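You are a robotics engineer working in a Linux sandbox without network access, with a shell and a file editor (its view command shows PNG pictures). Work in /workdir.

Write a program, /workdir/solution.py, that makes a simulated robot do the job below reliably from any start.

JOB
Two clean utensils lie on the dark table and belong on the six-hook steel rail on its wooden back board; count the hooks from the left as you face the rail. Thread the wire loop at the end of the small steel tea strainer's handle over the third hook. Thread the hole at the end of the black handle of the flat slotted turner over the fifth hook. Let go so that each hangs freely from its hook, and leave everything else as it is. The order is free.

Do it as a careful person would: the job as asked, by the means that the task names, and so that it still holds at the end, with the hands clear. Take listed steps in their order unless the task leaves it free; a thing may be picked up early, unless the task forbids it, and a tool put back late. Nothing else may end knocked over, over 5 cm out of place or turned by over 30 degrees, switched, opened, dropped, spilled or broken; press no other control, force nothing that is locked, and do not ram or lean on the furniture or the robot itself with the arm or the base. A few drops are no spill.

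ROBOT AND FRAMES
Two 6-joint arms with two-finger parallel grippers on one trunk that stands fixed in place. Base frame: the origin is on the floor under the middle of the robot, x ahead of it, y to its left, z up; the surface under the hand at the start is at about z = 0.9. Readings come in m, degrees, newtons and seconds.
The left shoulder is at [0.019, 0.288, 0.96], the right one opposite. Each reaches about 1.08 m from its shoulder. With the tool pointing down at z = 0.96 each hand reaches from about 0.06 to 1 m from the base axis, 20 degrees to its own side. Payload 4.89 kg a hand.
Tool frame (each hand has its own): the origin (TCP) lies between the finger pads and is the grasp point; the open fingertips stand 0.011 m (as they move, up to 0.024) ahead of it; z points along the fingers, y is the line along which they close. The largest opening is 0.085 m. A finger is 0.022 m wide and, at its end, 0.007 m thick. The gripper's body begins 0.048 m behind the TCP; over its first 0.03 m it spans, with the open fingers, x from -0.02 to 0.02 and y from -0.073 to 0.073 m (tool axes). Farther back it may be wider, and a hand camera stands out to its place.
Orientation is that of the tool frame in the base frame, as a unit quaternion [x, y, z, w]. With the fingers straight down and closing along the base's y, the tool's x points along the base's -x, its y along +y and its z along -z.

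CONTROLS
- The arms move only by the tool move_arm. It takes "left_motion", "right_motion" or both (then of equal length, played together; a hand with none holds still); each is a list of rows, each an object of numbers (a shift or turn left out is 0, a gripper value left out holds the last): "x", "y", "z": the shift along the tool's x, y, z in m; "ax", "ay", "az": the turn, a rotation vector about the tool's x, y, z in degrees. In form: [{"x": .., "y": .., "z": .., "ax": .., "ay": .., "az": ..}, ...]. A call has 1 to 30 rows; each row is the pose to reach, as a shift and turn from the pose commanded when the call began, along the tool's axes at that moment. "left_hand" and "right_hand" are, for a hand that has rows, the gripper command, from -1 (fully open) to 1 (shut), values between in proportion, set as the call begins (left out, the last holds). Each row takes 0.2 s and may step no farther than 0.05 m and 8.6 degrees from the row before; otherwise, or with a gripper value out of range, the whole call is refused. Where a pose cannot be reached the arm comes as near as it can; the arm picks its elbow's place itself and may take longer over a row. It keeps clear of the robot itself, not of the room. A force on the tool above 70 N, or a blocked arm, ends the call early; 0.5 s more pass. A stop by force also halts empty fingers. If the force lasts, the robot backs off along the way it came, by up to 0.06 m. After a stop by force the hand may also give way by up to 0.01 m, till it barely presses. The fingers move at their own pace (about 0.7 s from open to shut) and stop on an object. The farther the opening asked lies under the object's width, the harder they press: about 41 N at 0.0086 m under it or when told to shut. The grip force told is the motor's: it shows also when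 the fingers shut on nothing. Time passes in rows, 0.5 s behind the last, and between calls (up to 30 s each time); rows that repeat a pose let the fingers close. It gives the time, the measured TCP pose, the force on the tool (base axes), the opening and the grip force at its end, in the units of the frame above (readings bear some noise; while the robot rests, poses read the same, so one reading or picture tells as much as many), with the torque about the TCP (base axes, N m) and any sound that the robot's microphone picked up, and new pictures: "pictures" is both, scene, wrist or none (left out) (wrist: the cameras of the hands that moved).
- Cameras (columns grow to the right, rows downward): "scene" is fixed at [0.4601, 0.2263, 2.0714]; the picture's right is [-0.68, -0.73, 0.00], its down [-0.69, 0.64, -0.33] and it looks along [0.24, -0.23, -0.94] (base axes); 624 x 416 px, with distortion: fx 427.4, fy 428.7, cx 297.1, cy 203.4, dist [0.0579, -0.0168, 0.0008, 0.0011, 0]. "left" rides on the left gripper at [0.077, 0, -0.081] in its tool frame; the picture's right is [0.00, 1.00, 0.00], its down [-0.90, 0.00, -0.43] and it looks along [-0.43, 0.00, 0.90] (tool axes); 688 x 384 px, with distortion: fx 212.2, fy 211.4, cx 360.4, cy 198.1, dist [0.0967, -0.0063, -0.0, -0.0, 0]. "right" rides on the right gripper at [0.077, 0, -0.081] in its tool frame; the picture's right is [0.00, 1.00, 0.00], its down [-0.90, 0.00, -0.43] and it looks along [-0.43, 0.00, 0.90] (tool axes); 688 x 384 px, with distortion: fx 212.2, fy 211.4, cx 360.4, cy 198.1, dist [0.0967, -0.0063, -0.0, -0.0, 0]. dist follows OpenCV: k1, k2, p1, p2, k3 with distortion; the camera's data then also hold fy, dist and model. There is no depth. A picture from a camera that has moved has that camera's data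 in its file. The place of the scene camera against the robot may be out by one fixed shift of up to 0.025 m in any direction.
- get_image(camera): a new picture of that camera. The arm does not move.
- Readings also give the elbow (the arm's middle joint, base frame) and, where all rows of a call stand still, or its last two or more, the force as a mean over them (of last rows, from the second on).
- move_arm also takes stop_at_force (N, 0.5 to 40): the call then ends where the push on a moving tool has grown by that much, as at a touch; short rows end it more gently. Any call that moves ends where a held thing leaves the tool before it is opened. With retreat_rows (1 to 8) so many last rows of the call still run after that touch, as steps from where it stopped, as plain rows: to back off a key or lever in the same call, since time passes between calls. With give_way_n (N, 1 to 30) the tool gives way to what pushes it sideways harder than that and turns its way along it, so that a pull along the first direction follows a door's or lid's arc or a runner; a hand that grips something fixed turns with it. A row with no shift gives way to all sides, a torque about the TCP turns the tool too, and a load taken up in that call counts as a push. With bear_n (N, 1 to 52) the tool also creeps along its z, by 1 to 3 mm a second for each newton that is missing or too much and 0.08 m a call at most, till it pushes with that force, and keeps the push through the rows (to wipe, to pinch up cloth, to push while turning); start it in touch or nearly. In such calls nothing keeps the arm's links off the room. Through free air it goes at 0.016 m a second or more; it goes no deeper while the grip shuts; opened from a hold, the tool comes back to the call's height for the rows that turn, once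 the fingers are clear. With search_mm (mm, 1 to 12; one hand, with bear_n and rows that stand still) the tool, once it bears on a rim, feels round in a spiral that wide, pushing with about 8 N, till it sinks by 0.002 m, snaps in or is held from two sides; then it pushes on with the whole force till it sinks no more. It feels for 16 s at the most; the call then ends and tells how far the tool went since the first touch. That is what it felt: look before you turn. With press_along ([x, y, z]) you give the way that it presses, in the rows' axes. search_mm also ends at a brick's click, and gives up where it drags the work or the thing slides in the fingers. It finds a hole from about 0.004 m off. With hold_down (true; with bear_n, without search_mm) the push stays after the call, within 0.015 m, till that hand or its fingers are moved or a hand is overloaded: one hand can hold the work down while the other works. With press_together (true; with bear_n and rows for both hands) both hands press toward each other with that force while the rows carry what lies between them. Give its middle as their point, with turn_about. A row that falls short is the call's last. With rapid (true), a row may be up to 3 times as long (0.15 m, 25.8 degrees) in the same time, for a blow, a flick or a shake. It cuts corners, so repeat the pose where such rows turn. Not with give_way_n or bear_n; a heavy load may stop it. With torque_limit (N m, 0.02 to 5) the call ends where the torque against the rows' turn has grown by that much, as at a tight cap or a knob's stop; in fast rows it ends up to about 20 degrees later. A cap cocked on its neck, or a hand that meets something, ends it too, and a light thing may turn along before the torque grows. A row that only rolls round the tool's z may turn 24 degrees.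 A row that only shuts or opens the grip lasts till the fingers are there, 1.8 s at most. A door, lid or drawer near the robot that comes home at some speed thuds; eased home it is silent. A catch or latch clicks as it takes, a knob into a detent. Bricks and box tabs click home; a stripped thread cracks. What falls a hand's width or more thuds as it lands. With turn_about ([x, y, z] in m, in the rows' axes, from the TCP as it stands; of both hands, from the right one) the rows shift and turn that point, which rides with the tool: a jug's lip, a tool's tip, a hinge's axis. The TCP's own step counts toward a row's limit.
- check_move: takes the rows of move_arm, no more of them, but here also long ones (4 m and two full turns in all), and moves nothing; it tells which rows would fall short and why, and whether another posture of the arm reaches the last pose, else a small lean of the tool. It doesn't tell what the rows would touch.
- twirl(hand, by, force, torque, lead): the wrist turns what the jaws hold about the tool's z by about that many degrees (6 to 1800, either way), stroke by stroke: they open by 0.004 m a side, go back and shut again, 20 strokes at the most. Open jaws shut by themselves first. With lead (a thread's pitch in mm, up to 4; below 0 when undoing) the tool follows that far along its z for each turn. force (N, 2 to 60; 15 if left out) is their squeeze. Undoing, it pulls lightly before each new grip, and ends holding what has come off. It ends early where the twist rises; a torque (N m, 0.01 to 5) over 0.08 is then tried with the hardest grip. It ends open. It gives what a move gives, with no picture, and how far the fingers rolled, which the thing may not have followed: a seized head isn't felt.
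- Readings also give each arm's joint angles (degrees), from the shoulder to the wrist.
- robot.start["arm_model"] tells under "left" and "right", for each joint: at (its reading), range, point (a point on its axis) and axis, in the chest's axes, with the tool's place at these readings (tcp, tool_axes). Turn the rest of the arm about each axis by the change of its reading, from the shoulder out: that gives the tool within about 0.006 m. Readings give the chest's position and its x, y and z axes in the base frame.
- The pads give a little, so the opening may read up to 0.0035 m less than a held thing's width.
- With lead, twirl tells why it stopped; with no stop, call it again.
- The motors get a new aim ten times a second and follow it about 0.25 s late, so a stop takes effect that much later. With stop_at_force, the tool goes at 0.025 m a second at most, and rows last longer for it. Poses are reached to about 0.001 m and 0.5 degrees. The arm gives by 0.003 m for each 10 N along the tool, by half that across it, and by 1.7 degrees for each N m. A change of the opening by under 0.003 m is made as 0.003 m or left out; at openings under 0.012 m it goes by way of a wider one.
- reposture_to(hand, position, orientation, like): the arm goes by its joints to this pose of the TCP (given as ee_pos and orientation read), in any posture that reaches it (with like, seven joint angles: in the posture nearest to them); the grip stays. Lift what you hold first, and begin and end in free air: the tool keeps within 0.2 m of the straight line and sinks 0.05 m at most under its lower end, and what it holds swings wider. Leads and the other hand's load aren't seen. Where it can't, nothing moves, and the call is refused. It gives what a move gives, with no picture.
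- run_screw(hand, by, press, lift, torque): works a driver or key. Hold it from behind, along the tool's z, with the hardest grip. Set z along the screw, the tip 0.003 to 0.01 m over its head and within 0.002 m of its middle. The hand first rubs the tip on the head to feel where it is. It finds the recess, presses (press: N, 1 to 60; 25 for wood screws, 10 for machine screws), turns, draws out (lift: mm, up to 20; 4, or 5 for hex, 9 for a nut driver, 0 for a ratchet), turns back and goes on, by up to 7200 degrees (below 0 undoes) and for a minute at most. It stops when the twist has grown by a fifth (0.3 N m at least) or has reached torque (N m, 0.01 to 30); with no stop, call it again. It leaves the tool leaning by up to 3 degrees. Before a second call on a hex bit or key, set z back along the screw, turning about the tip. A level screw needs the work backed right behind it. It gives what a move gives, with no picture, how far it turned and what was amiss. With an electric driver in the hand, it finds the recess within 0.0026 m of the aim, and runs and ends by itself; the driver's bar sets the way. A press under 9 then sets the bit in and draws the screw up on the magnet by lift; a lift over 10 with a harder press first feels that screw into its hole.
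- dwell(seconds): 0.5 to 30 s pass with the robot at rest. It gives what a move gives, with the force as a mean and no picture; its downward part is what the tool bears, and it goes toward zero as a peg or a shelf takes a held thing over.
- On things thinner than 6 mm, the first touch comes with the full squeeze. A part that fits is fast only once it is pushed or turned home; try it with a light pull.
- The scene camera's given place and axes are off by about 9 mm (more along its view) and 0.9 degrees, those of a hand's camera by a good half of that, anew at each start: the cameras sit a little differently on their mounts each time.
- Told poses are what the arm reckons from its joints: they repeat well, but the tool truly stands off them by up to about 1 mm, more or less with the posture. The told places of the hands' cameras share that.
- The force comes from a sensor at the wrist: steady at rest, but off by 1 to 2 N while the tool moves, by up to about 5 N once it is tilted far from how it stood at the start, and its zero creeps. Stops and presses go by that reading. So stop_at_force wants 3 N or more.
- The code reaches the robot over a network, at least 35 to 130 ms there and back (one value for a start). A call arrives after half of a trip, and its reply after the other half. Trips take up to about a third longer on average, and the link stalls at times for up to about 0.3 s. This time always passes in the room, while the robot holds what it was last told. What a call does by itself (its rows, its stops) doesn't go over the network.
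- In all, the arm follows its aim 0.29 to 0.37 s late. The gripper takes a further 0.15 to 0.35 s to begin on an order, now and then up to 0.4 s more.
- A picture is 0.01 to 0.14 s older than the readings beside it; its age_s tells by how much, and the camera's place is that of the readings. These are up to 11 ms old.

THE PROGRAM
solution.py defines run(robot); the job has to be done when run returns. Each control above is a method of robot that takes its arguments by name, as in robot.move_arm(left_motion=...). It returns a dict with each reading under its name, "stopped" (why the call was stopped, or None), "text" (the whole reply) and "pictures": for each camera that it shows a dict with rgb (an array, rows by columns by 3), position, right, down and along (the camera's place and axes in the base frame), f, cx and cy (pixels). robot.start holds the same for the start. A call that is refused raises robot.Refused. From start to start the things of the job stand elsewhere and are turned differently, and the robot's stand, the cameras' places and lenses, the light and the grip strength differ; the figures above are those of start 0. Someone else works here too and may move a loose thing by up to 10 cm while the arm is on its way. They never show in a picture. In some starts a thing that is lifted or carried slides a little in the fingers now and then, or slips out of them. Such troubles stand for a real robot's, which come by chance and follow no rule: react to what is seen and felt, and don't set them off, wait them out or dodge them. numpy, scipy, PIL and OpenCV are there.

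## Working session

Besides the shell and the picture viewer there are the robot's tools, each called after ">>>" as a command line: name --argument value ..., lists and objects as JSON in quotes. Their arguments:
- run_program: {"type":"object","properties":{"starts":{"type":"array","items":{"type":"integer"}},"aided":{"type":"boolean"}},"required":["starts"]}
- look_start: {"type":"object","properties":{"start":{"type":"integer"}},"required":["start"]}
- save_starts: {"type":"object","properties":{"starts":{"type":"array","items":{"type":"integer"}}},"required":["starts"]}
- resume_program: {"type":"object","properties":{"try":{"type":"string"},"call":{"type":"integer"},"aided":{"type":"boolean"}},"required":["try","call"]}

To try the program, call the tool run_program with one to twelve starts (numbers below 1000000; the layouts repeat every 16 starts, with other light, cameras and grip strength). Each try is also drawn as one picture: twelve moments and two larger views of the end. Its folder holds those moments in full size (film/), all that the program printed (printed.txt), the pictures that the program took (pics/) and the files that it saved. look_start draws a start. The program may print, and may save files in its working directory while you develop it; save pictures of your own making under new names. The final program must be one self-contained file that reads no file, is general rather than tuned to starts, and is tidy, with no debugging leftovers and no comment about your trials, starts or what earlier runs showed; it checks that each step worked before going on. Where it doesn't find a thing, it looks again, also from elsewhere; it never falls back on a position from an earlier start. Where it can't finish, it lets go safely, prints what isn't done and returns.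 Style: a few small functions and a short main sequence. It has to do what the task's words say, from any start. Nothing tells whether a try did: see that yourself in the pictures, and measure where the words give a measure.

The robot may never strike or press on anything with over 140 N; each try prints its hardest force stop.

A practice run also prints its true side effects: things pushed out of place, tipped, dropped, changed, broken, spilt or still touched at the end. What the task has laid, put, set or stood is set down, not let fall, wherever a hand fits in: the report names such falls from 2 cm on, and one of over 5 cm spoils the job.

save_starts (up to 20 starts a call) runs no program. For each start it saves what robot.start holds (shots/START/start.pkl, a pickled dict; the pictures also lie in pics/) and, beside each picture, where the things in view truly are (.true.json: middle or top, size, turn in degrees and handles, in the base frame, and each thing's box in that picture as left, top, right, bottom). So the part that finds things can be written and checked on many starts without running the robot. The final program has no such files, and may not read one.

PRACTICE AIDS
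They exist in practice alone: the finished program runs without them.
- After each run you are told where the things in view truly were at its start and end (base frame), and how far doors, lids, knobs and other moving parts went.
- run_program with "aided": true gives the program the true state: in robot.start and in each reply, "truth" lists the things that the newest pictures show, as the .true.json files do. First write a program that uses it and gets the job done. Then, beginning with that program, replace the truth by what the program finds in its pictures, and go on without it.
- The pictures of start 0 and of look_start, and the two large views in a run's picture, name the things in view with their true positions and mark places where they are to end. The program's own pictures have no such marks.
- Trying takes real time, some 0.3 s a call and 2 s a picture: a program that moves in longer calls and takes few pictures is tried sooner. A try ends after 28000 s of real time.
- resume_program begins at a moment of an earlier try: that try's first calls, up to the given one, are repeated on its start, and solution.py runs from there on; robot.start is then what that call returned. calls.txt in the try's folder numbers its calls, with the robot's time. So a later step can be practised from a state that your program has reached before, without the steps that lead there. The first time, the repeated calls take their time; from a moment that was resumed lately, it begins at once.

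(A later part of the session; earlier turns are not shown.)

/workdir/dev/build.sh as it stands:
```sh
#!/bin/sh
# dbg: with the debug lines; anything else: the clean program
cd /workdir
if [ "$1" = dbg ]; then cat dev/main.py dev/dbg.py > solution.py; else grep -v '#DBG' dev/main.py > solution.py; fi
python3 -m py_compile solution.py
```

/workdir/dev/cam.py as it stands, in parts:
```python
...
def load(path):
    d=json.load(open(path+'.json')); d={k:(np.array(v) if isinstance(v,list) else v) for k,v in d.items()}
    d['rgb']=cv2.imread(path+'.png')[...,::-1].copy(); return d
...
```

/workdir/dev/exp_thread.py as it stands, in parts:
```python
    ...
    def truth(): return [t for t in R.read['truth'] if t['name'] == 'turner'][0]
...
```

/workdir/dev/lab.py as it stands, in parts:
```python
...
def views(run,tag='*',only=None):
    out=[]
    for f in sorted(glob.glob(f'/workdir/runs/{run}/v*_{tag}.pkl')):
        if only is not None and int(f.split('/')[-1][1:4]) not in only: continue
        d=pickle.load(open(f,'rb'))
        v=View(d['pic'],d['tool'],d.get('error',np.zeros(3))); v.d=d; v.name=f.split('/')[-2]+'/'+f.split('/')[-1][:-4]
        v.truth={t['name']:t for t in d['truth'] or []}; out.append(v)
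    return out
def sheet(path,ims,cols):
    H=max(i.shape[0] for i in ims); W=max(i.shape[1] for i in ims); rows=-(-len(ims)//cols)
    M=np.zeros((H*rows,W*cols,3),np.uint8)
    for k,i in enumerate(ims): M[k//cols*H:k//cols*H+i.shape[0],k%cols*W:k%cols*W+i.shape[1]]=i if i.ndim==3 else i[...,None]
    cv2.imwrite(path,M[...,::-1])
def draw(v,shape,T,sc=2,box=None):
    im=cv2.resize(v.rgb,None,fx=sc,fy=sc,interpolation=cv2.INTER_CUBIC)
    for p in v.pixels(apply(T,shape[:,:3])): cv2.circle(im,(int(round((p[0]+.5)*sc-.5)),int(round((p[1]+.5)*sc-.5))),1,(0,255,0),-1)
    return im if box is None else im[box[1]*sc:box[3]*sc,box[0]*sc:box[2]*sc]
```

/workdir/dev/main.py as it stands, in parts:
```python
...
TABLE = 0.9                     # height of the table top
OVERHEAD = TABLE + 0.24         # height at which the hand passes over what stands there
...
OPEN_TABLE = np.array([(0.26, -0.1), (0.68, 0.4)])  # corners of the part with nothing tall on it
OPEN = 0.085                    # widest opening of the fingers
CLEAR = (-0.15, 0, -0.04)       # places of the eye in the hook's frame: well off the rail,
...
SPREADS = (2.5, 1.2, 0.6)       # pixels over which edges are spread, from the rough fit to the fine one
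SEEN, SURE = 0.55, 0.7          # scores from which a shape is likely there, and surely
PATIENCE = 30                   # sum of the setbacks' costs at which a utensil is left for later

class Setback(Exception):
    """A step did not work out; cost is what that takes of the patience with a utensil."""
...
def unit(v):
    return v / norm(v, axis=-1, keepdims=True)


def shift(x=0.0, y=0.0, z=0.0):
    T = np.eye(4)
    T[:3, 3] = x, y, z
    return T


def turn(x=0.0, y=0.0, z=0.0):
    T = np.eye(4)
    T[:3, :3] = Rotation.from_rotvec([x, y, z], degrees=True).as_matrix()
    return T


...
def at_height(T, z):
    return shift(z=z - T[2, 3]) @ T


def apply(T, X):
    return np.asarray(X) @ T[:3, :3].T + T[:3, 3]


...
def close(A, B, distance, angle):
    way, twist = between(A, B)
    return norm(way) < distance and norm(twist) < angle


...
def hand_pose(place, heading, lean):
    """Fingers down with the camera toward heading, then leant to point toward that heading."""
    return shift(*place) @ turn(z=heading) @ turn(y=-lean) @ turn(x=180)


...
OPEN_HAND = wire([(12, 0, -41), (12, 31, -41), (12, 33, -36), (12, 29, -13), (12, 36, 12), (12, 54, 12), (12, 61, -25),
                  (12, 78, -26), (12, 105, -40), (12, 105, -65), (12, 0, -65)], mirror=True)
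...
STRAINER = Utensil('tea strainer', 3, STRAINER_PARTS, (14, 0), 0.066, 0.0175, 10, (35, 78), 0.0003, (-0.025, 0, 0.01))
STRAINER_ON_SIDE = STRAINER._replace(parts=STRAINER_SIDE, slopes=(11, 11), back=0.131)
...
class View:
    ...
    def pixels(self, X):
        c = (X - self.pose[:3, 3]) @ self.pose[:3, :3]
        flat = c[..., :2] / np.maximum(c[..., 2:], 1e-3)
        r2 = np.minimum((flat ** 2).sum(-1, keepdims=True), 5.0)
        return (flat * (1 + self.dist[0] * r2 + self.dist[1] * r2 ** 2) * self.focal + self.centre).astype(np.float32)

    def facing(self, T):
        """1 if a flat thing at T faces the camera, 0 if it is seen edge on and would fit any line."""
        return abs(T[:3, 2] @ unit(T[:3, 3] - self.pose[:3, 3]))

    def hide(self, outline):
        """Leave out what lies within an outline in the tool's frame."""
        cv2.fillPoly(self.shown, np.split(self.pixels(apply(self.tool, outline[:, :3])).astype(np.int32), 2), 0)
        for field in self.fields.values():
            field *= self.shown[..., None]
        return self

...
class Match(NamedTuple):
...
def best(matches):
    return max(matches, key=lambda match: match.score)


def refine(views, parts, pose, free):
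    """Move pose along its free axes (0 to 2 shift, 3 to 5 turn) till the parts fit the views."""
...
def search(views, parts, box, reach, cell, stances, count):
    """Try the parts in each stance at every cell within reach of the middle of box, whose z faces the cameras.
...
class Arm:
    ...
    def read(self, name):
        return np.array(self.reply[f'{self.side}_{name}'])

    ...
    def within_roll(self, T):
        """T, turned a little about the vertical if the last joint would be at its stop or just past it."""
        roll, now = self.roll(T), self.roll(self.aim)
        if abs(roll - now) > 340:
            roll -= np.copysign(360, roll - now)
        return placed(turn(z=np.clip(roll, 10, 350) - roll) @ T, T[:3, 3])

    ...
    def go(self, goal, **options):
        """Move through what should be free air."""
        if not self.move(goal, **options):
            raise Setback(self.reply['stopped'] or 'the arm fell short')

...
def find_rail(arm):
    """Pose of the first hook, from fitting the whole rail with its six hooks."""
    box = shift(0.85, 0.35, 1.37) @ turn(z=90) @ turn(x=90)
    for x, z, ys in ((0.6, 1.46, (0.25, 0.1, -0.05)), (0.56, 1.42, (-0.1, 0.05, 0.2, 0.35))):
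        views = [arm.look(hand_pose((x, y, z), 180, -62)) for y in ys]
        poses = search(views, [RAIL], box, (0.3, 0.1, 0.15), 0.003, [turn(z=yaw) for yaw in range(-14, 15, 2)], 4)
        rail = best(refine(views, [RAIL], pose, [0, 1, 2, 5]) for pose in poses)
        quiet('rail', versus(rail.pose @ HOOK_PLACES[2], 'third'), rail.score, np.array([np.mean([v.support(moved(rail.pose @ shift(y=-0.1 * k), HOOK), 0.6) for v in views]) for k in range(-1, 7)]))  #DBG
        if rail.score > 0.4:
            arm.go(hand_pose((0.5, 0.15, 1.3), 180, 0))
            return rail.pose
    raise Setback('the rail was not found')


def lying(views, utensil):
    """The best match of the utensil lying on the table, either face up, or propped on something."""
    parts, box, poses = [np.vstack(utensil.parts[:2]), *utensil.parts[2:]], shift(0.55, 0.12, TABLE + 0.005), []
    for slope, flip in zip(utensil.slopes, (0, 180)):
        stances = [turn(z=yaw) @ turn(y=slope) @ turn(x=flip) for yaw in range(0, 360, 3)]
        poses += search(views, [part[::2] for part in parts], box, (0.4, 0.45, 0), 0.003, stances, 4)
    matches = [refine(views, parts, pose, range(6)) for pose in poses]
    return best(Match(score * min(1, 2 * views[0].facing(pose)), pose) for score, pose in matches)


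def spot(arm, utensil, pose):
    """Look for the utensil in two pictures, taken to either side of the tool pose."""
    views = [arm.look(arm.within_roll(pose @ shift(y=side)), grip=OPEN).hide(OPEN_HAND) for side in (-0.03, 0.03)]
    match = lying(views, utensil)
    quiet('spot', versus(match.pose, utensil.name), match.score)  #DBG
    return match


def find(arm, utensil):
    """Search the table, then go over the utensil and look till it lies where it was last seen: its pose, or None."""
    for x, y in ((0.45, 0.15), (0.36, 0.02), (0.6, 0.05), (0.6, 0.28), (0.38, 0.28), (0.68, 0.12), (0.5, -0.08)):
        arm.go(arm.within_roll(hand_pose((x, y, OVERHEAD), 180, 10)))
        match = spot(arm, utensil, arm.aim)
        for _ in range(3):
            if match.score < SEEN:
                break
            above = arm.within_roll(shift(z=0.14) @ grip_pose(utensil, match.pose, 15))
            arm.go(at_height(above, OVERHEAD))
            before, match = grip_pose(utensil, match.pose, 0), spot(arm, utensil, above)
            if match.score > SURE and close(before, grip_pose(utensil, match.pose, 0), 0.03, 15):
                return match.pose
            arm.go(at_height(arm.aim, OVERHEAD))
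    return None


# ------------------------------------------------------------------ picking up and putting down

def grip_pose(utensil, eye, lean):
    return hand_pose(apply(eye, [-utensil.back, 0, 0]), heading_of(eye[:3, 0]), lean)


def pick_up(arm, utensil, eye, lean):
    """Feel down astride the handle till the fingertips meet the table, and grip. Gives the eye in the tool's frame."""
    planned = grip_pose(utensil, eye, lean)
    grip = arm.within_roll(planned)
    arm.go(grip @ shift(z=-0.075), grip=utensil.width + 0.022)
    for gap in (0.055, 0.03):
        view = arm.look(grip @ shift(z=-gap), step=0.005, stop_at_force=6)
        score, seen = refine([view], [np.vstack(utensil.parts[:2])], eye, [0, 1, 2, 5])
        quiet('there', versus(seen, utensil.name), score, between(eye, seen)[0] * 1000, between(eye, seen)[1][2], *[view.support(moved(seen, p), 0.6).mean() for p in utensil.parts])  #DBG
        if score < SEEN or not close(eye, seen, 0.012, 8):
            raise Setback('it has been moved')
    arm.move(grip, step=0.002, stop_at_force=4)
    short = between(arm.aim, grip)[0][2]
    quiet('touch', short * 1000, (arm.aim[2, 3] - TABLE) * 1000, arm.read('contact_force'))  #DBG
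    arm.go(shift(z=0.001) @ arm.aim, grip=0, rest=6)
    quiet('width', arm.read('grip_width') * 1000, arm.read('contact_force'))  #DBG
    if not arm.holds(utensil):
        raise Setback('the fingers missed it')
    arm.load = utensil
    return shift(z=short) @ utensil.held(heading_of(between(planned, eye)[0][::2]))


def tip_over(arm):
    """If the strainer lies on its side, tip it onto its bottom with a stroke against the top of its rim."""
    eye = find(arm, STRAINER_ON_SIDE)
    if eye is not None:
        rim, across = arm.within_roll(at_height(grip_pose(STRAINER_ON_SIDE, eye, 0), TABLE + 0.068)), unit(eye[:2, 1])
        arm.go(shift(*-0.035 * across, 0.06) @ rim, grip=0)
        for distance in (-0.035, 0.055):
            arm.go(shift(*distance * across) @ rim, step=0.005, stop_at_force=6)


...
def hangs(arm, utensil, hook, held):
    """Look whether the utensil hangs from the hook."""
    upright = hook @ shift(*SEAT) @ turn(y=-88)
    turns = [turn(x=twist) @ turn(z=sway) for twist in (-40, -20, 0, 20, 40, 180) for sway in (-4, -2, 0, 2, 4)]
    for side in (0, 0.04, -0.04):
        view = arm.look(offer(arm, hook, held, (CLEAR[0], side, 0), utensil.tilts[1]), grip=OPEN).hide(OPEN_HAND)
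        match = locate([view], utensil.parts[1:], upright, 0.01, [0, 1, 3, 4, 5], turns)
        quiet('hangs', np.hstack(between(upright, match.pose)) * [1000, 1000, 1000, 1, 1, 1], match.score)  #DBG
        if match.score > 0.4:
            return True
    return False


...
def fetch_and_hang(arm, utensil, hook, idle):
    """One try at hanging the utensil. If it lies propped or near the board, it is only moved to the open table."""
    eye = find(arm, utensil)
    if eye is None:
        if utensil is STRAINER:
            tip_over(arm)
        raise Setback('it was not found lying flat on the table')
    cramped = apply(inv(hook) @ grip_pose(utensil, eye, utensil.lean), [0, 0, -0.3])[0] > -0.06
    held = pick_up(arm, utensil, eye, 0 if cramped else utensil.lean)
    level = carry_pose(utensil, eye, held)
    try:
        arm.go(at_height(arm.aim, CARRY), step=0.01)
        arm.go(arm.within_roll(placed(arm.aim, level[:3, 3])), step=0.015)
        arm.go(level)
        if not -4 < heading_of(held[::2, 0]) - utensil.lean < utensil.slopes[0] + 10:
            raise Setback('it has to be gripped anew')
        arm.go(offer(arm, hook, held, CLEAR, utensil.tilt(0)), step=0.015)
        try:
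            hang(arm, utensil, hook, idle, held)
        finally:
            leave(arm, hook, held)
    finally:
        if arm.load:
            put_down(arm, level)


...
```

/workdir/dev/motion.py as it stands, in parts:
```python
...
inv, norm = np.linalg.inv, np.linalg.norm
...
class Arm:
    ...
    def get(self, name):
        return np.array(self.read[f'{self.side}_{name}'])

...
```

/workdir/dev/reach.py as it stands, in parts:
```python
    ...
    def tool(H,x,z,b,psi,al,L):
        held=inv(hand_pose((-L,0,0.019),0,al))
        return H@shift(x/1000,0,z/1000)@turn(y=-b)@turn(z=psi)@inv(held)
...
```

```bash
cd /workdir; grep -v trace runs/024_start11/notes.txt | cut -c1-200 | head -60; python3 - <<'E'
import pickle, numpy as np
R=pickle.load(open('/workdir/runs/024_start11/replies.pkl','rb'))
for x in R:
    if 190<x['time']<340 and x['tag'] not in ('spot','find'): print(x['time'],x['tag'],np.round(x['left_ee_pos'],3),x['left_grip_width'],x['left_contact_force'],x['stopped'],x.get('heard'))
E
```

```text
pads [ 0.1 -1.3 -0.4] 1.2
rail [ 0.7 -1.8 4.2 0. 0. 0.3] 0.64 [19 56 15 65 60 77 81 -2]
hook [-1.5 0.6 -0.2] 0.97
spot [-107.6 359.8 -23.6 -133.8 110.4 -12.1] 0.25
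spot [ 8.9 -3.4 1.8 1.7 -0.3 -3. ] 0.3
spot [-94.8 325. -33.4 -15.9 2.7 110.4] 0.38
spot [ 4.7 -6.6 -7.6 9.7 0.6 1.3] 0.42
spot [-91.3 334.4 -22.9 -13.2 9.5 102.4] 0.47
spot [-100.3 325. -49.7 -29.2 -7.8 113.2] 0.33
spot [ -84.7 295.9 -15.3 -108. -143.4 11.8] 0.43
spot [ 6.4 -4.7 -3.8 15.2 -0.6 -1.6] 0.55
spot [ 2.6 0.9 8.4 -2.4 1.6 -0.1] 0.71
spot [-2. 1. -5.8 -5.2 6.7 -0.1] 0.83
spot [ 2.3 -0.3 -8.3 -0.5 3.7 -0.2] 0.5
spot [ 3.8 0. 2.2 3.8 -1.1 0.8] 0.62
spot [ 0.2 1.3 -1.6 1.6 1.5 0.5] 0.97
there [-0.7 0.8 0.7 1.6 1.5 0.4] 1.2 [-0.9 -0.4 2.3] -0.08 1.21 1.19 0.48
there [ 0.1 0.9 -0.9 1.6 1.5 0.5] 1.18 [-0.1 -0.3 0.7] 0.04 1.2 1.17 0.41
touch 4.66 24.7 [-0.7 0.2 1.2]
width 17.6 [-0.5 -0.1 1.9]
! lost 312.0 [ 66. 11.3 129.6] 0.0
spot [-468.1 190. 15.8 -66.6 -157.1 11.9] 0.23
spot [-454.2 -540.3 16. -142.2 105.7 -0.6] 0.29
spot [-400.2 77. -1.9 1.5 15.4 122.8] 0.39
spot [-402.4 84.1 4.7 -2.5 14. 123.6] 0.31
spot [-396.8 88.2 6.3 1.8 22.8 114.4] 0.47
spot [-401. 67.4 -5.1 82.6 149.7 35. ] 0.38
spot [-382.9 55.6 9.8 -82.8 -141.2 23.8] 0.43
spot [-619. -133. 28.2 77.9 152.9 -16.2] 0.34
spot [-560.8 -347.1 28.3 76.4 160.9 -13.9] 0.32
spot [-88.5 -73.7 -37.9 1.9 15.7 -90.1] 0.39
spot [-393. 67.7 15.3 -16. 14.3 125.4] 0.39
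spot [-379. 93.5 -12.8 12.2 25.9 104.8] 0.42
spot [ 5.6 -4.2 -31.5 -7.6 15.5 -2.1] 0.58
spot [ -52.8 -164.9 -33.7 -2. 22. -83.1] 0.35
spot [-376.6 47.7 9.8 -75.5 -147.3 27.6] 0.46
spot [-418.1 110.3 12.1 143.8 -97.5 -11.5] 0.22
spot [-439.3 -582. 1.3 -143.5 103.7 -5.3] 0.3
spot [-402.2 79.3 -7.1 0.9 15.6 122.7] 0.4
spot [-395.7 64.6 2.3 -12.7 13.8 125.6] 0.32
spot [-397.8 87.1 9.1 -82.9 -148.8 21.2] 0.47
spot [-380.2 29.3 -21.4 -146.3 81.5 4. ] 0.34
spot [-383.9 57.6 9.7 -81.3 -140.2 24.1] 0.42
spot [-112.4 -450.8 -37.4 129.3 -121.8 -19.6] 0.29
spot [-506.8 -275.2 21.6 -2.3 12.8 100.9] 0.38
spot [-91.2 -75.2 -38.5 2.3 16.7 -91.1] 0.39
spot [-390.8 64.7 13.6 -11.3 9.8 124.8] 0.38
spot [-392. 59. 20. 95.5 137.6 -24.2] 0.42
spot [ 92. -379.1 -74.7 -3. 18.7 -56.6] 0.55
! 571.3 [-121.1 17.2 -32. ] [-8.8 -1.5 35.6] [21.6 57. 0. 4.5 59.6 76.9 81.1] [-1.2 0.5 -0.1] 84.8 None
spot [-467.2 188.2 17.4 -67.4 -157.9 10.3] 0.23
spot [-455.7 -541.8 11.6 -141.9 106.5 1.9] 0.27
spot [-401. 78.1 -5.3 1.1 16.5 122.4] 0.38
spot [-390.7 69. 3.5 -12. 14.7 123.1] 0.33
spot [-397. 87.7 7.5 -86.3 -148.7 25. ] 0.46
spot [-368.5 19.5 -9.8 -140.3 79.1 1. ] 0.37
spot [-381.6 54. 10.6 -83.7 -140.5 25.9] 0.44
spot [-619.8 -131.1 29.8 79.9 154.3 -12.5] 0.27
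spot [-440.8 -572.1 25.6 -3.3 9.3 -73.3] 0.35
spot [-90.7 -77. -37.1 0.3 21.5 -89.1] 0.41
242.0 tip_over [ 0.408 -0.003  1.028] 0.0 [0.0, 0.3, -0.1] None None
245.3 tip_over [ 0.408 -0.003  0.968] 0.0 [0.2, 0.9, 0.6] None None
249.6 tip_over [0.431 0.084 0.968] 0.0 [-0.1, -0.3, -0.8] None None
252.3 hang_up [0.431 0.084 0.968] 0.04 [-0.1, -0.2, -0.9] None None
254.4 hang_up [0.43  0.085 1.14 ] 0.04 [-1.0, -0.3, -0.3] None None
291.3 pick_up [0.479 0.046 0.995] 0.0392 [-0.7, -0.2, -0.2] None None
293.3 pick_up [0.483 0.043 0.975] 0.0392 [-1.0, 0.0, -0.8] None None
295.8 pick_up [0.485 0.04  0.949] 0.0392 [-0.4, -0.6, -0.1] None None
299.6 pick_up [0.489 0.038 0.925] 0.0392 [-0.7, 0.2, 1.2] stopped in row 15 (left hand): the force on the tool changed by as much as was asked; the commanded pose now lies on the row's line, as far along as the tool got None
301.7 pick_up [0.489 0.038 0.926] 0.0176 [-0.5, -0.1, 1.9] None None
304.6 fetch_and_hang [0.489 0.038 1.03 ] 0.0176 [-0.7, -0.5, -1.6] None None
305.5 fetch_and_hang [0.49  0.037 1.03 ] 0.0176 [-0.6, -0.4, -0.7] None None
307.0 fetch_and_hang [0.49  0.038 1.03 ] 0.0176 [-0.9, -0.5, -0.6] None None
312.0 fetch_and_hang [0.66  0.113 1.296] 0.0 [-1.5, -0.3, -0.5] stopped in row 23 (left hand): the held thing left the tool; the commanded pose is now the measured one thud
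314.5 hang_up [0.66  0.113 1.296] 0.04 [-1.7, -0.2, -0.6] None None
316.6 hang_up [0.66  0.113 1.14 ] 0.04 [-1.9, 0.5, 0.2] None None
```

View /workdir/runs/024_start11/film.png

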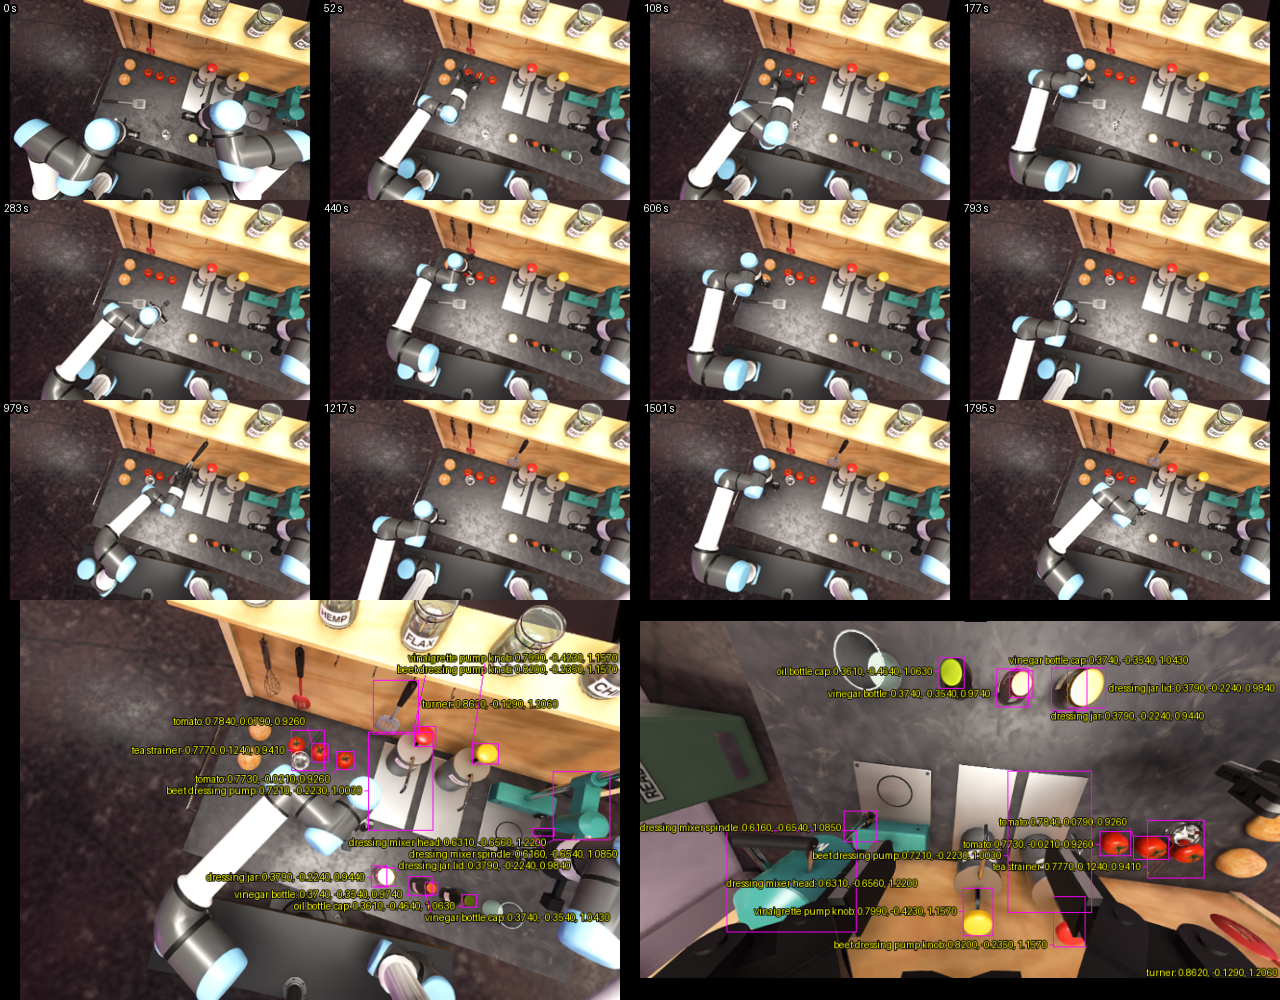

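```bash
cd /workdir/dev; ls ../runs/024_start11 | grep -n pick_up | head -3; cat > t22.py <<'E'
from lab import *
V=views('024_start11','spot',only=range(35,49))
ims=[]
for v in V:
    t=v.truth.get('tea strainer'); print(v.name,v.tool[:3,3]*1000,t and (t['centre'],t['handles'],t['tilt']))
    p=v.pixels(np.array([[0.777,0.124,0.94]]))[0].astype(int); p=np.clip(p,60,(628,324))
    ims.append(draw(v,np.zeros((0,7)),v.tool,3,(p[0]-60,p[1]-60,p[0]+60,p[1]+60)))
sheet('/workdir/view/a.png',ims[::2]+[ims[11]],4)
E
python3 t22.py
```

```text
41:v033_pick_up.pkl
42:v034_pick_up.pkl
161:v153_pick_up.pkl
024_start11/v035_spot [ 450.   119.5 1140.2] ([0.777, 0.124, 0.941], [[0.813, 0.106, 0.947]], 22)
024_start11/v036_spot [ 450.5  180.  1139.5] ([0.777, 0.124, 0.941], [[0.813, 0.106, 0.947]], 22)
024_start11/v037_spot [ 359.    -9.6 1140.4] ([0.777, 0.124, 0.941], [[0.813, 0.106, 0.947]], 22)
024_start11/v038_spot [ 360.4   50.  1140. ] ([0.777, 0.124, 0.941], [[0.813, 0.106, 0.947]], 22)
024_start11/v039_spot [ 600.1   21.1 1138.7] ([0.777, 0.124, 0.941], [[0.813, 0.106, 0.947]], 22)
024_start11/v040_spot [ 600.1   79.5 1140.9] ([0.777, 0.124, 0.941], [[0.813, 0.106, 0.947]], 22)
024_start11/v041_spot [ 599.2  250.4 1139.3] ([0.777, 0.124, 0.941], [[0.813, 0.106, 0.947]], 22)
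024_start11/v042_spot [ 599.9  310.2 1139.9] ([0.777, 0.124, 0.941], [[0.813, 0.106, 0.947]], 22)
024_start11/v043_spot [ 380.4  249.9 1139.6] ([0.777, 0.124, 0.941], [[0.813, 0.106, 0.947]], 22)
024_start11/v044_spot [ 380.5  310.2 1139.7] ([0.777, 0.124, 0.941], [[0.813, 0.106, 0.947]], 22)
024_start11/v045_spot [ 678.6   88.5 1141. ] ([0.777, 0.124, 0.941], [[0.813, 0.106, 0.947]], 22)
024_start11/v046_spot [ 679.6  149.3 1139.9] ([0.777, 0.124, 0.941], [[0.813, 0.106, 0.947]], 22)
024_start11/v047_spot [ 499.5 -109.1 1140.4] ([0.777, 0.124, 0.941], [[0.813, 0.106, 0.947]], 22)
024_start11/v048_spot [ 500.6  -50.1 1139.6] ([0.777, 0.124, 0.941], [[0.813, 0.106, 0.947]], 22)
```

View /workdir/view/a.png

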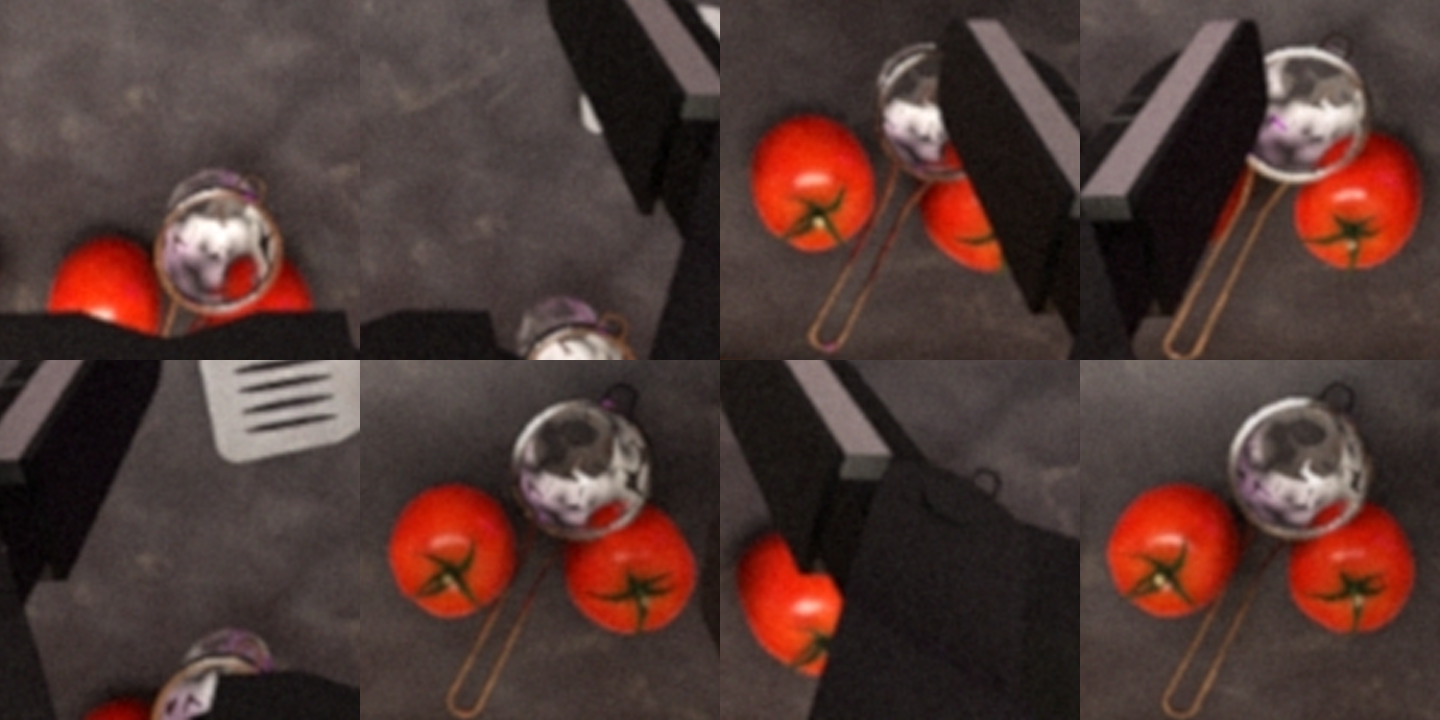

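```bash
cd /workdir/dev; python3 - <<'E'
s=open('main.py').read()
a=s.index('def lying'); b=s.index('def spot')
s=s[:a]+'''def lying(views, utensil):
    """The best match of the utensil on the table, with either face up, and its handle down or propped up."""
    parts, matches = [np.vstack(utensil.parts[:2]), *utensil.parts[2:]], []
    for height in (0, 0.02, 0.04, 0.06):
        box, rise = shift(0.55, 0.12, TABLE + 0.005 + height), np.degrees(height / (2 * utensil.back))
        for slope, flip in zip(utensil.slopes, (0, 180)):
            stances = [turn(z=yaw) @ turn(y=slope - rise) @ turn(x=flip) for yaw in range(0, 360, 3)]
            for guess in search(views, [part[::2] for part in parts], box, (0.4, 0.45, 0), 0.003, stances, 4):
                score, pose = refine(views, parts, guess, range(6))
                matches.append(Match(score * min(1, 2 * views[0].facing(pose)), pose))
        if best(matches).score > SURE:
            break
    return best(matches)


'''+s[b:]
open('main.py','w').write(s)
E
cat > t23.py <<'E'
from lab import *
V=[v.hide(OPEN_HAND) for v in views('024_start11','spot',only=range(35,49))]
for a,b in zip(V[::2],V[1::2]):
    t=time.time(); m=lying([a,b],STRAINER)
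    print(a.name,round(m.score,2),m.pose[:3,3]*1000,Rotation.from_matrix(m.pose[:3,:3]).as_euler('ZYX',degrees=True),round(time.time()-t,1))
E
python3 t23.py
```

```text
024_start11/v035_spot 0.34 [516.5 313.2 951.4] [92.9  4.7  5. ] 12.7
024_start11/v037_spot 0.29 [ 206.4 -194.8  905.1] [ -99.7   -1.  -169.7] 11.0
024_start11/v039_spot 0.39 [532.6 332.3 895. ] [96.4  9.4  4.8] 11.1
024_start11/v041_spot 0.31 [533.3 339.6 906.8] [96.8 10.8  8.4] 11.6
024_start11/v043_spot 0.47 [539.5 341.3 903.6] [89.1 12.4  9.7] 11.5
024_start11/v045_spot 0.71 [854.5  84.3 956.1] [-26.3  -5.9   3.8] 5.8
024_start11/v047_spot 0.5 [519.3 318.5 939.8] [ 105.5  -16.  -173.3] 11.2
```

```bash
cd /workdir/dev; python3 - <<'E'
s=open('main.py').read()
def rep(a,b,n=1):
    global s
    assert s.count(a)==n,(s.count(a),a)
    s=s.replace(a,b)
rep("SEEN, SURE = 0.55, 0.7          # scores from which a shape is likely there, and surely\n",
    "FAINT = 0.4                     # least scores of a shape that is partly hidden,\nSEEN = 0.55                     # that is likely there,\nSURE = 0.7                      # and that surely is\n")
rep("rail.score > 0.4:","rail.score > FAINT:")
rep("match.score > 0.4:","match.score > FAINT:")
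rep("        if score < SEEN or not close(eye, seen, 0.012, 8):","        if score < FAINT or not close(eye, seen, 0.012, 8):")
a=s.index('def find(arm'); b=s.index('# ------------------------------------------------------------------ picking')
s=s[:a]+'''def overhang(hook, T):
    """How far the hand's camera or the wrist would reach in among the things on the rail, with the tool at T."""
    return max(0, apply(inv(hook) @ T, [(0.04, 0, -0.08), (0, 0, -0.3)])[:, 0].max() + 0.07)


def lookout(arm, hook, T):
    """The tool pose T, kept off the rail and off the tall things to the right."""
    return arm.within_roll(shift(-overhang(hook @ shift(-0.04), T), max(0, OPEN_TABLE[0, 1] - T[1, 3])) @ T)


def find(arm, utensil, hook):
    """Search the table, then go over the utensil and look till it lies where it was last seen: its pose, or None."""
    for x, y in SURVEY:
        arm.go(lookout(arm, hook, hand_pose((x, y, OVERHEAD), 180, 10)))
        match = spot(arm, utensil, arm.aim)
        for _ in range(3):
            if match.score < SEEN:
                break
            above = lookout(arm, hook, shift(z=0.14) @ grip_pose(utensil, match.pose, 15))
            arm.go(at_height(above, OVERHEAD))
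            before, match = grip_pose(utensil, match.pose, 0), spot(arm, utensil, above)
            if match.score > SURE and close(before, grip_pose(utensil, match.pose, 0), 0.03, 15):
                return match.pose
            arm.go(at_height(arm.aim, OVERHEAD))
    return None


'''+s[b:]
rep("OPEN = 0.085  ","""SURVEY = ((0.45, 0.15), (0.36, 0.02), (0.6, 0.05), (0.6, 0.28), (0.38, 0.28),  # places from which it is searched
          (0.7, 0.12), (0.5, -0.08), (0.7, 0.25), (0.7, -0.02))
OPEN = 0.085  """)
rep("def tip_over(arm):","def tip_over(arm, hook):")
rep("find(arm, STRAINER_ON_SIDE)","find(arm, STRAINER_ON_SIDE, hook)")
rep("            tip_over(arm)","            tip_over(arm, hook)")
rep("    eye = find(arm, utensil)\n","    eye = find(arm, utensil, hook)\n")
rep('''    cramped = apply(inv(hook) @ grip_pose(utensil, eye, utensil.lean), [0, 0, -0.3])[0] > -0.06
    held = pick_up(arm, utensil, eye, 0 if cramped else utensil.lean)
''','''    held = pick_up(arm, utensil, eye, clear_grip(utensil, eye, hook))
''')
rep('''def pick_up(arm, utensil, eye, lean):''','''def clear_grip(utensil, eye, hook):
    """The pose for the grip, leant otherwise than usual if the rail is in the way."""
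    for lean in (utensil.lean, 0, 35, -20):
        if not overhang(hook, grip_pose(utensil, eye, lean)):
            return grip_pose(utensil, eye, lean)
    raise Setback('it lies too close under the rail')


def pick_up(arm, utensil, eye, planned):''')
rep("    planned = grip_pose(utensil, eye, lean)\n","")
rep('''    if eye is not None:
        rim, across = arm.within_roll(at_height(grip_pose(STRAINER_ON_SIDE, eye, 0), TABLE + 0.068)), unit(eye[:2, 1])
''','''    if eye is not None:
        rim = arm.within_roll(at_height(clear_grip(STRAINER_ON_SIDE, eye, hook @ shift(-0.04)), TABLE + 0.068))
        across = unit(eye[:2, 1])
''')
open('main.py','w').write(s)
E
awk 'length>121 && !/#DBG/ {print FILENAME": "FNR": "length}' main.py; ./build.sh dbg; grep -n "316.6" ../runs/024_start11/calls.txt
```

```text
153:153 316.6 s move_arm
316:316 602.9 s move_arm
```

>>> resume_program --try "024_start11" --call 153 --aided true

```text
start 11: the program ran to its end; ended at 864 s after 270 calls; force stops 0; side effects: none; picture: runs/025_start11/film.png
truly, at the start (base frame, m): tea strainer middle [0.39, -0.009, 0.924], turned -125.0 degrees; third utensil rail hook top [0.882, 0.07, 1.365], turned -97.0 degrees; turner middle [0.532, 0.306, 0.91], turned -83.0 degrees; fifth utensil rail hook top [0.859, -0.128, 1.365], turned -97.0 degrees; topping jar clasp middle [0.786, -0.252, 1.621], turned to 0.0 degrees (shut 0.0, open 100.0); topping jar clasp middle [0.807, -0.08, 1.621], turned to 0.0 degrees (shut 0.0, open 100.0); cress rusk middle [0.832, -0.255, 1.549], turned -142.0 degrees; cress rusk middle [0.832, -0.255, 1.566], turned 70.0 degrees; topping jar middle [0.832, -0.257, 1.581], turned -97.0 degrees; topping jar middle [0.853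, -0.085, 1.581], turned -97.0 degrees; flax rusk middle [0.856, -0.083, 1.566], turned -44.0 degrees; cress rusk middle [0.833, -0.256, 1.583], turned 47.0 degrees; flax rusk middle [0.854, -0.086, 1.583], turned -166.0 degrees; topping jar lid middle [0.832, -0.257, 1.633], turned to -0.0 degrees (shut 0.0, open 125.0); topping jar lid middle [0.853, -0.085, 1.633], turned to -0.0 degrees (shut 0.0, open 125.0)
truly, at the end (base frame, m): tea strainer middle [0.869, 0.072, 1.274], turned -10.0 degrees; third utensil rail hook top [0.882, 0.07, 1.365], turned -97.0 degrees; turner middle [0.861, -0.128, 1.206], turned -7.0 degrees; fifth utensil rail hook top [0.859, -0.128, 1.365], turned -97.0 degrees; dressing mixer head middle [0.631, -0.656, 1.22], slid to 0.0 (shut 0.0, open 0.128); oil bottle cap middle [0.361, -0.464, 1.063], turned -95.0 degrees; vinegar bottle cap middle [0.374, -0.354, 1.043], turned -89.0 degrees; bread roll middle [0.709, 0.342, 0.923]; vinaigrette pump knob middle [0.799, -0.423, 1.157], slid to -0.0 (shut 0.0, open 0.04); dressing mixer spindle middle [0.616, -0.654, 1.085], turned to 0.0 degrees (shut 0.0, open 360.0); tomato middle [0.784, 0.079, 0.926]; tomato middle [0.795, 0.172, 0.926]; chia rusk middle [0.814, -0.426, 1.549], turned 129.0 degrees; chia rusk middle [0.816, -0.427, 1.566], turned -110.0 degrees; tomato middle [0.773, -0.021, 0.926]; topping jar middle [0.815, -0.426, 1.581], turned -97.0 degrees
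truly, parts that move: topping jar clasp turns from 0 (shut) to 100 (open) degrees: 0 at the start, 0 to 0 on the way, 0 at the end; topping jar clasp turns from 0 (shut) to 100 (open) degrees: 0 at the start, 0 to 0 on the way, 0 at the end; topping jar lid turns from 0 (shut) to 125 (open) degrees: -0 at the start, -0 to -0 on the way, -0 at the end; topping jar lid turns from 0 (shut) to 125 (open) degrees: -0 at the start, -0 to -0 on the way, -0 at the end; dressing mixer head slides from 0 (shut) to 128 (open) mm: 0 at the start, 0 to 0 on the way, 0 at the end; vinaigrette pump knob slides from 0 (shut) to 40 (open) mm: -0 at the start, -0 to -0 on the way, -0 at the end; dressing mixer spindle turns from 0 (shut) to 360 (open) degrees: 0 at the start, 0 to 0 on the way, 0 at the end; topping jar clasp turns from 0 (shut) to 100 (open) degrees: 0 at the start, 0 to 0 on the way, 0 at the end
Setback with the tea strainer: it slipped out of the fingers.
threaded 24 steps, entry maxF [0.6 0.9 0.6]; maxF [3. 1. 2.6] give [ 0.3 -0. -0.2] pull [-3.4 0.3 -1.6]
Setback with the slotted turner: it slipped out of the fingers.
Setback with the slotted turner: it slipped out of the fingers.
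Setback with the slotted turner: it slipped out of the fingers.
threaded 24 steps, entry maxF [0.8 0.7 0.8]; maxF [1.7 0.7 1.9] give [-0.4 -0. 0.5] pull [-0.1 -0.4 -0.7]
```

```bash
cd /workdir; grep -v trace runs/025_start11/notes.txt | cut -c1-170 | head -40; python3 - <<'E'
import pickle, numpy as np
R=pickle.load(open('/workdir/runs/025_start11/replies.pkl','rb'))
n=0
for x in R:
    if x['tag'] in ('pick_up','fetch_and_hang','put_down') and n<16: n+=1; print(x['time'],x['tag'],np.round(x['left_ee_pos'],3),x['left_grip_width'],x['left_contact_force'],str(x['stopped'])[:60],x.get('heard'))
E
```

```text
pads [-0.5 -1.2 -0.2] 1.22
rail [-0. -1.9 4. 0. 0. 0.3] 0.64 [19 54 19 70 62 71 79 -2]
hook [-0.9 0.5 0.3] 0.99
spot [-241.5 -34.9 -64.5 36. 1.7 -159.8] 0.36
spot [-293.3 -496.9 -53.4 -140.9 80.9 -36.4] 0.27
spot [ 1.9 -1.9 4.6 -176.6 -0.1 -1.6] 0.78
spot [ 0.5 2. -2.1 1.4 1.5 0.9] 0.82
there [ 1.3 1.5 -2.6 1.4 1.5 0.4] 1.04 [ 0.9 -0.5 -0.5] -0.44 1.05 1.03 0.82
there [0.1 1.5 0.2 1.4 1.5 0.7] 1.06 [-0.4 -0.4 2.3] -0.22 1.06 1.05 0.45
touch 4.99 24.4 [-1.3 0.1 -0.3]
width 17.6 [-2.7 1.1 2.9]
! lost 449.6 [ 60.6 7.7 109.3] 0.0
spot [-247.5 27.5 -55.2 14.6 156.7 10.7] 0.47
spot [1.2 2. 4. 6. 0.7 3.3] 0.69
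spot [ 1. 2.9 -1.1 0.8 1.4 1.2] 0.95
there [0.9 2.9 0.3 0.8 1.4 1.2] 1.12 [-0.2 0. 1.4] 0.02 1.11 1.12 0.49
there [0.3 2.4 1.2 0.8 1.4 1.4] 1.07 [-0.8 -0.5 2.4] 0.21 1.05 1.08 0.39
touch 4.12 24.3 [-1.5 0.4 0.7]
width 17.6 [-0.5 1.4 1.4]
eye [ 1. 0.2 -2.7] 0.98 slid [ 0.7 0.4 1.5 -4.2]
eye [ 0.6 0. -2.5] 0.97 slid [-0.7 -0.1 0.8 -4.3]
eye [ 0.9 0.7 -4.7] 0.96 slid [ 0.5 0. -1. 2.3]
threaded 24 steps, entry maxF [0.6 0.9 0.6]; maxF [3. 1. 2.6] give [ 0.3 -0. -0.2] pull [-3.4 0.3 -1.6]
hangs [-0.5 0.8 10.4 -1.5 2.4 0.1] 1.03
hook [-0.1 -0.3 -0.6] 0.96
spot [-2.3 -2.7 1.5 -0.6 -0.1 -0.4] 0.8
spot [-2.3 -1.3 0.2 -0.6 -0.3 -0.1] 1.01
there [-2.7 -1.1 2.5 -0.6 -0.3 -0.1] 0.88 [-0.4 0.1 2.3] -0.01 0.75 0.93 0.38
there [-1.6 -1.5 0.8 -0.6 -0.3 -0.3] 0.78 [ 0.7 -0.2 0.6] -0.13 0.69 0.81 0.33
touch 12.94 25.7 [ 0.2 0.2 -0.3]
width 8.8 [ 0.5 0.5 -1.6]
! lost 642.9 [ 48.9 21. 103. ] 0.0
spot [-3.2 0.2 2.8 -3.4 -1.3 0.6] 0.82
spot [-2.1 0.3 1.6 -0.5 -0.6 0.2] 1.07
there [-2. 0.4 2.3 -0.5 -0.6 0.2] 1.05 [0.1 0.2 0.7] 0.04 0.9 1.1 0.4
there [-2. 0.3 2.6 -0.5 -0.6 0.2] 0.93 [0.1 0. 1. ] -0.03 0.87 0.96 0.35
touch 12.1 25.5 [ 0.1 1. -0.6]
width 8.8 [ 0.3 0. -1.4]
! lost 683.5 [50. 23.9 97.2] 0.0
spot [-2.7 -0.7 0.3 -2.6 -0.2 0.1] 0.78
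430.7 pick_up [0.688 0.071 0.994] 0.04 [-1.4, -0.4, -0.3] None None
432.6 pick_up [0.69  0.07  0.974] 0.04 [-0.5, 0.6, -0.8] None None
434.9 pick_up [0.694 0.067 0.949] 0.04 [-0.3, 0.0, 0.2] None None
439.0 pick_up [0.697 0.064 0.924] 0.04 [-1.3, 0.1, -0.3] stopped in row 16 (left hand): the force on the tool changed None
441.1 pick_up [0.697 0.065 0.926] 0.0176 [-2.7, 1.1, 2.9] None None
444.1 fetch_and_hang [0.697 0.065 1.03 ] 0.0176 [-0.8, 0.5, -1.1] None None
446.4 fetch_and_hang [0.588 0.065 1.03 ] 0.0176 [-0.9, 0.6, -0.8] None None
448.1 fetch_and_hang [0.588 0.065 1.03 ] 0.0176 [-1.0, -0.2, -0.4] None None
449.6 fetch_and_hang [0.606 0.077 1.093] 0.0 [-1.0, 0.5, -0.9] stopped in row 5 (left hand): the held thing left the tool;  None
502.8 pick_up [0.597 0.063 0.995] 0.0396 [-1.0, 0.2, 0.1] None None
504.7 pick_up [0.598 0.06  0.975] 0.0396 [-0.6, 0.6, -0.6] None None
507.2 pick_up [0.601 0.056 0.95 ] 0.0396 [-1.7, 0.9, -0.6] None None
511.0 pick_up [0.604 0.052 0.924] 0.0396 [-1.5, 0.4, 0.7] stopped in row 15 (left hand): the force on the tool changed None
513.2 pick_up [0.604 0.052 0.926] 0.0176 [-0.5, 1.4, 1.4] None None
516.1 fetch_and_hang [0.603 0.053 1.03 ] 0.018 [-0.9, 0.3, -0.4] None None
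517.2 fetch_and_hang [0.587 0.053 1.03 ] 0.018 [-1.1, 0.8, -0.6] None None
```

```bash
cd /workdir/dev; cp main.py main_v026.py; ./build.sh; wc ../solution.py; grep -c DBG ../solution.py; python3 -m pyflakes ../solution.py 2>&1 | head
```

```text
  711  4387 33219 ../solution.py
0
python3.13: No module named pyflakes
```

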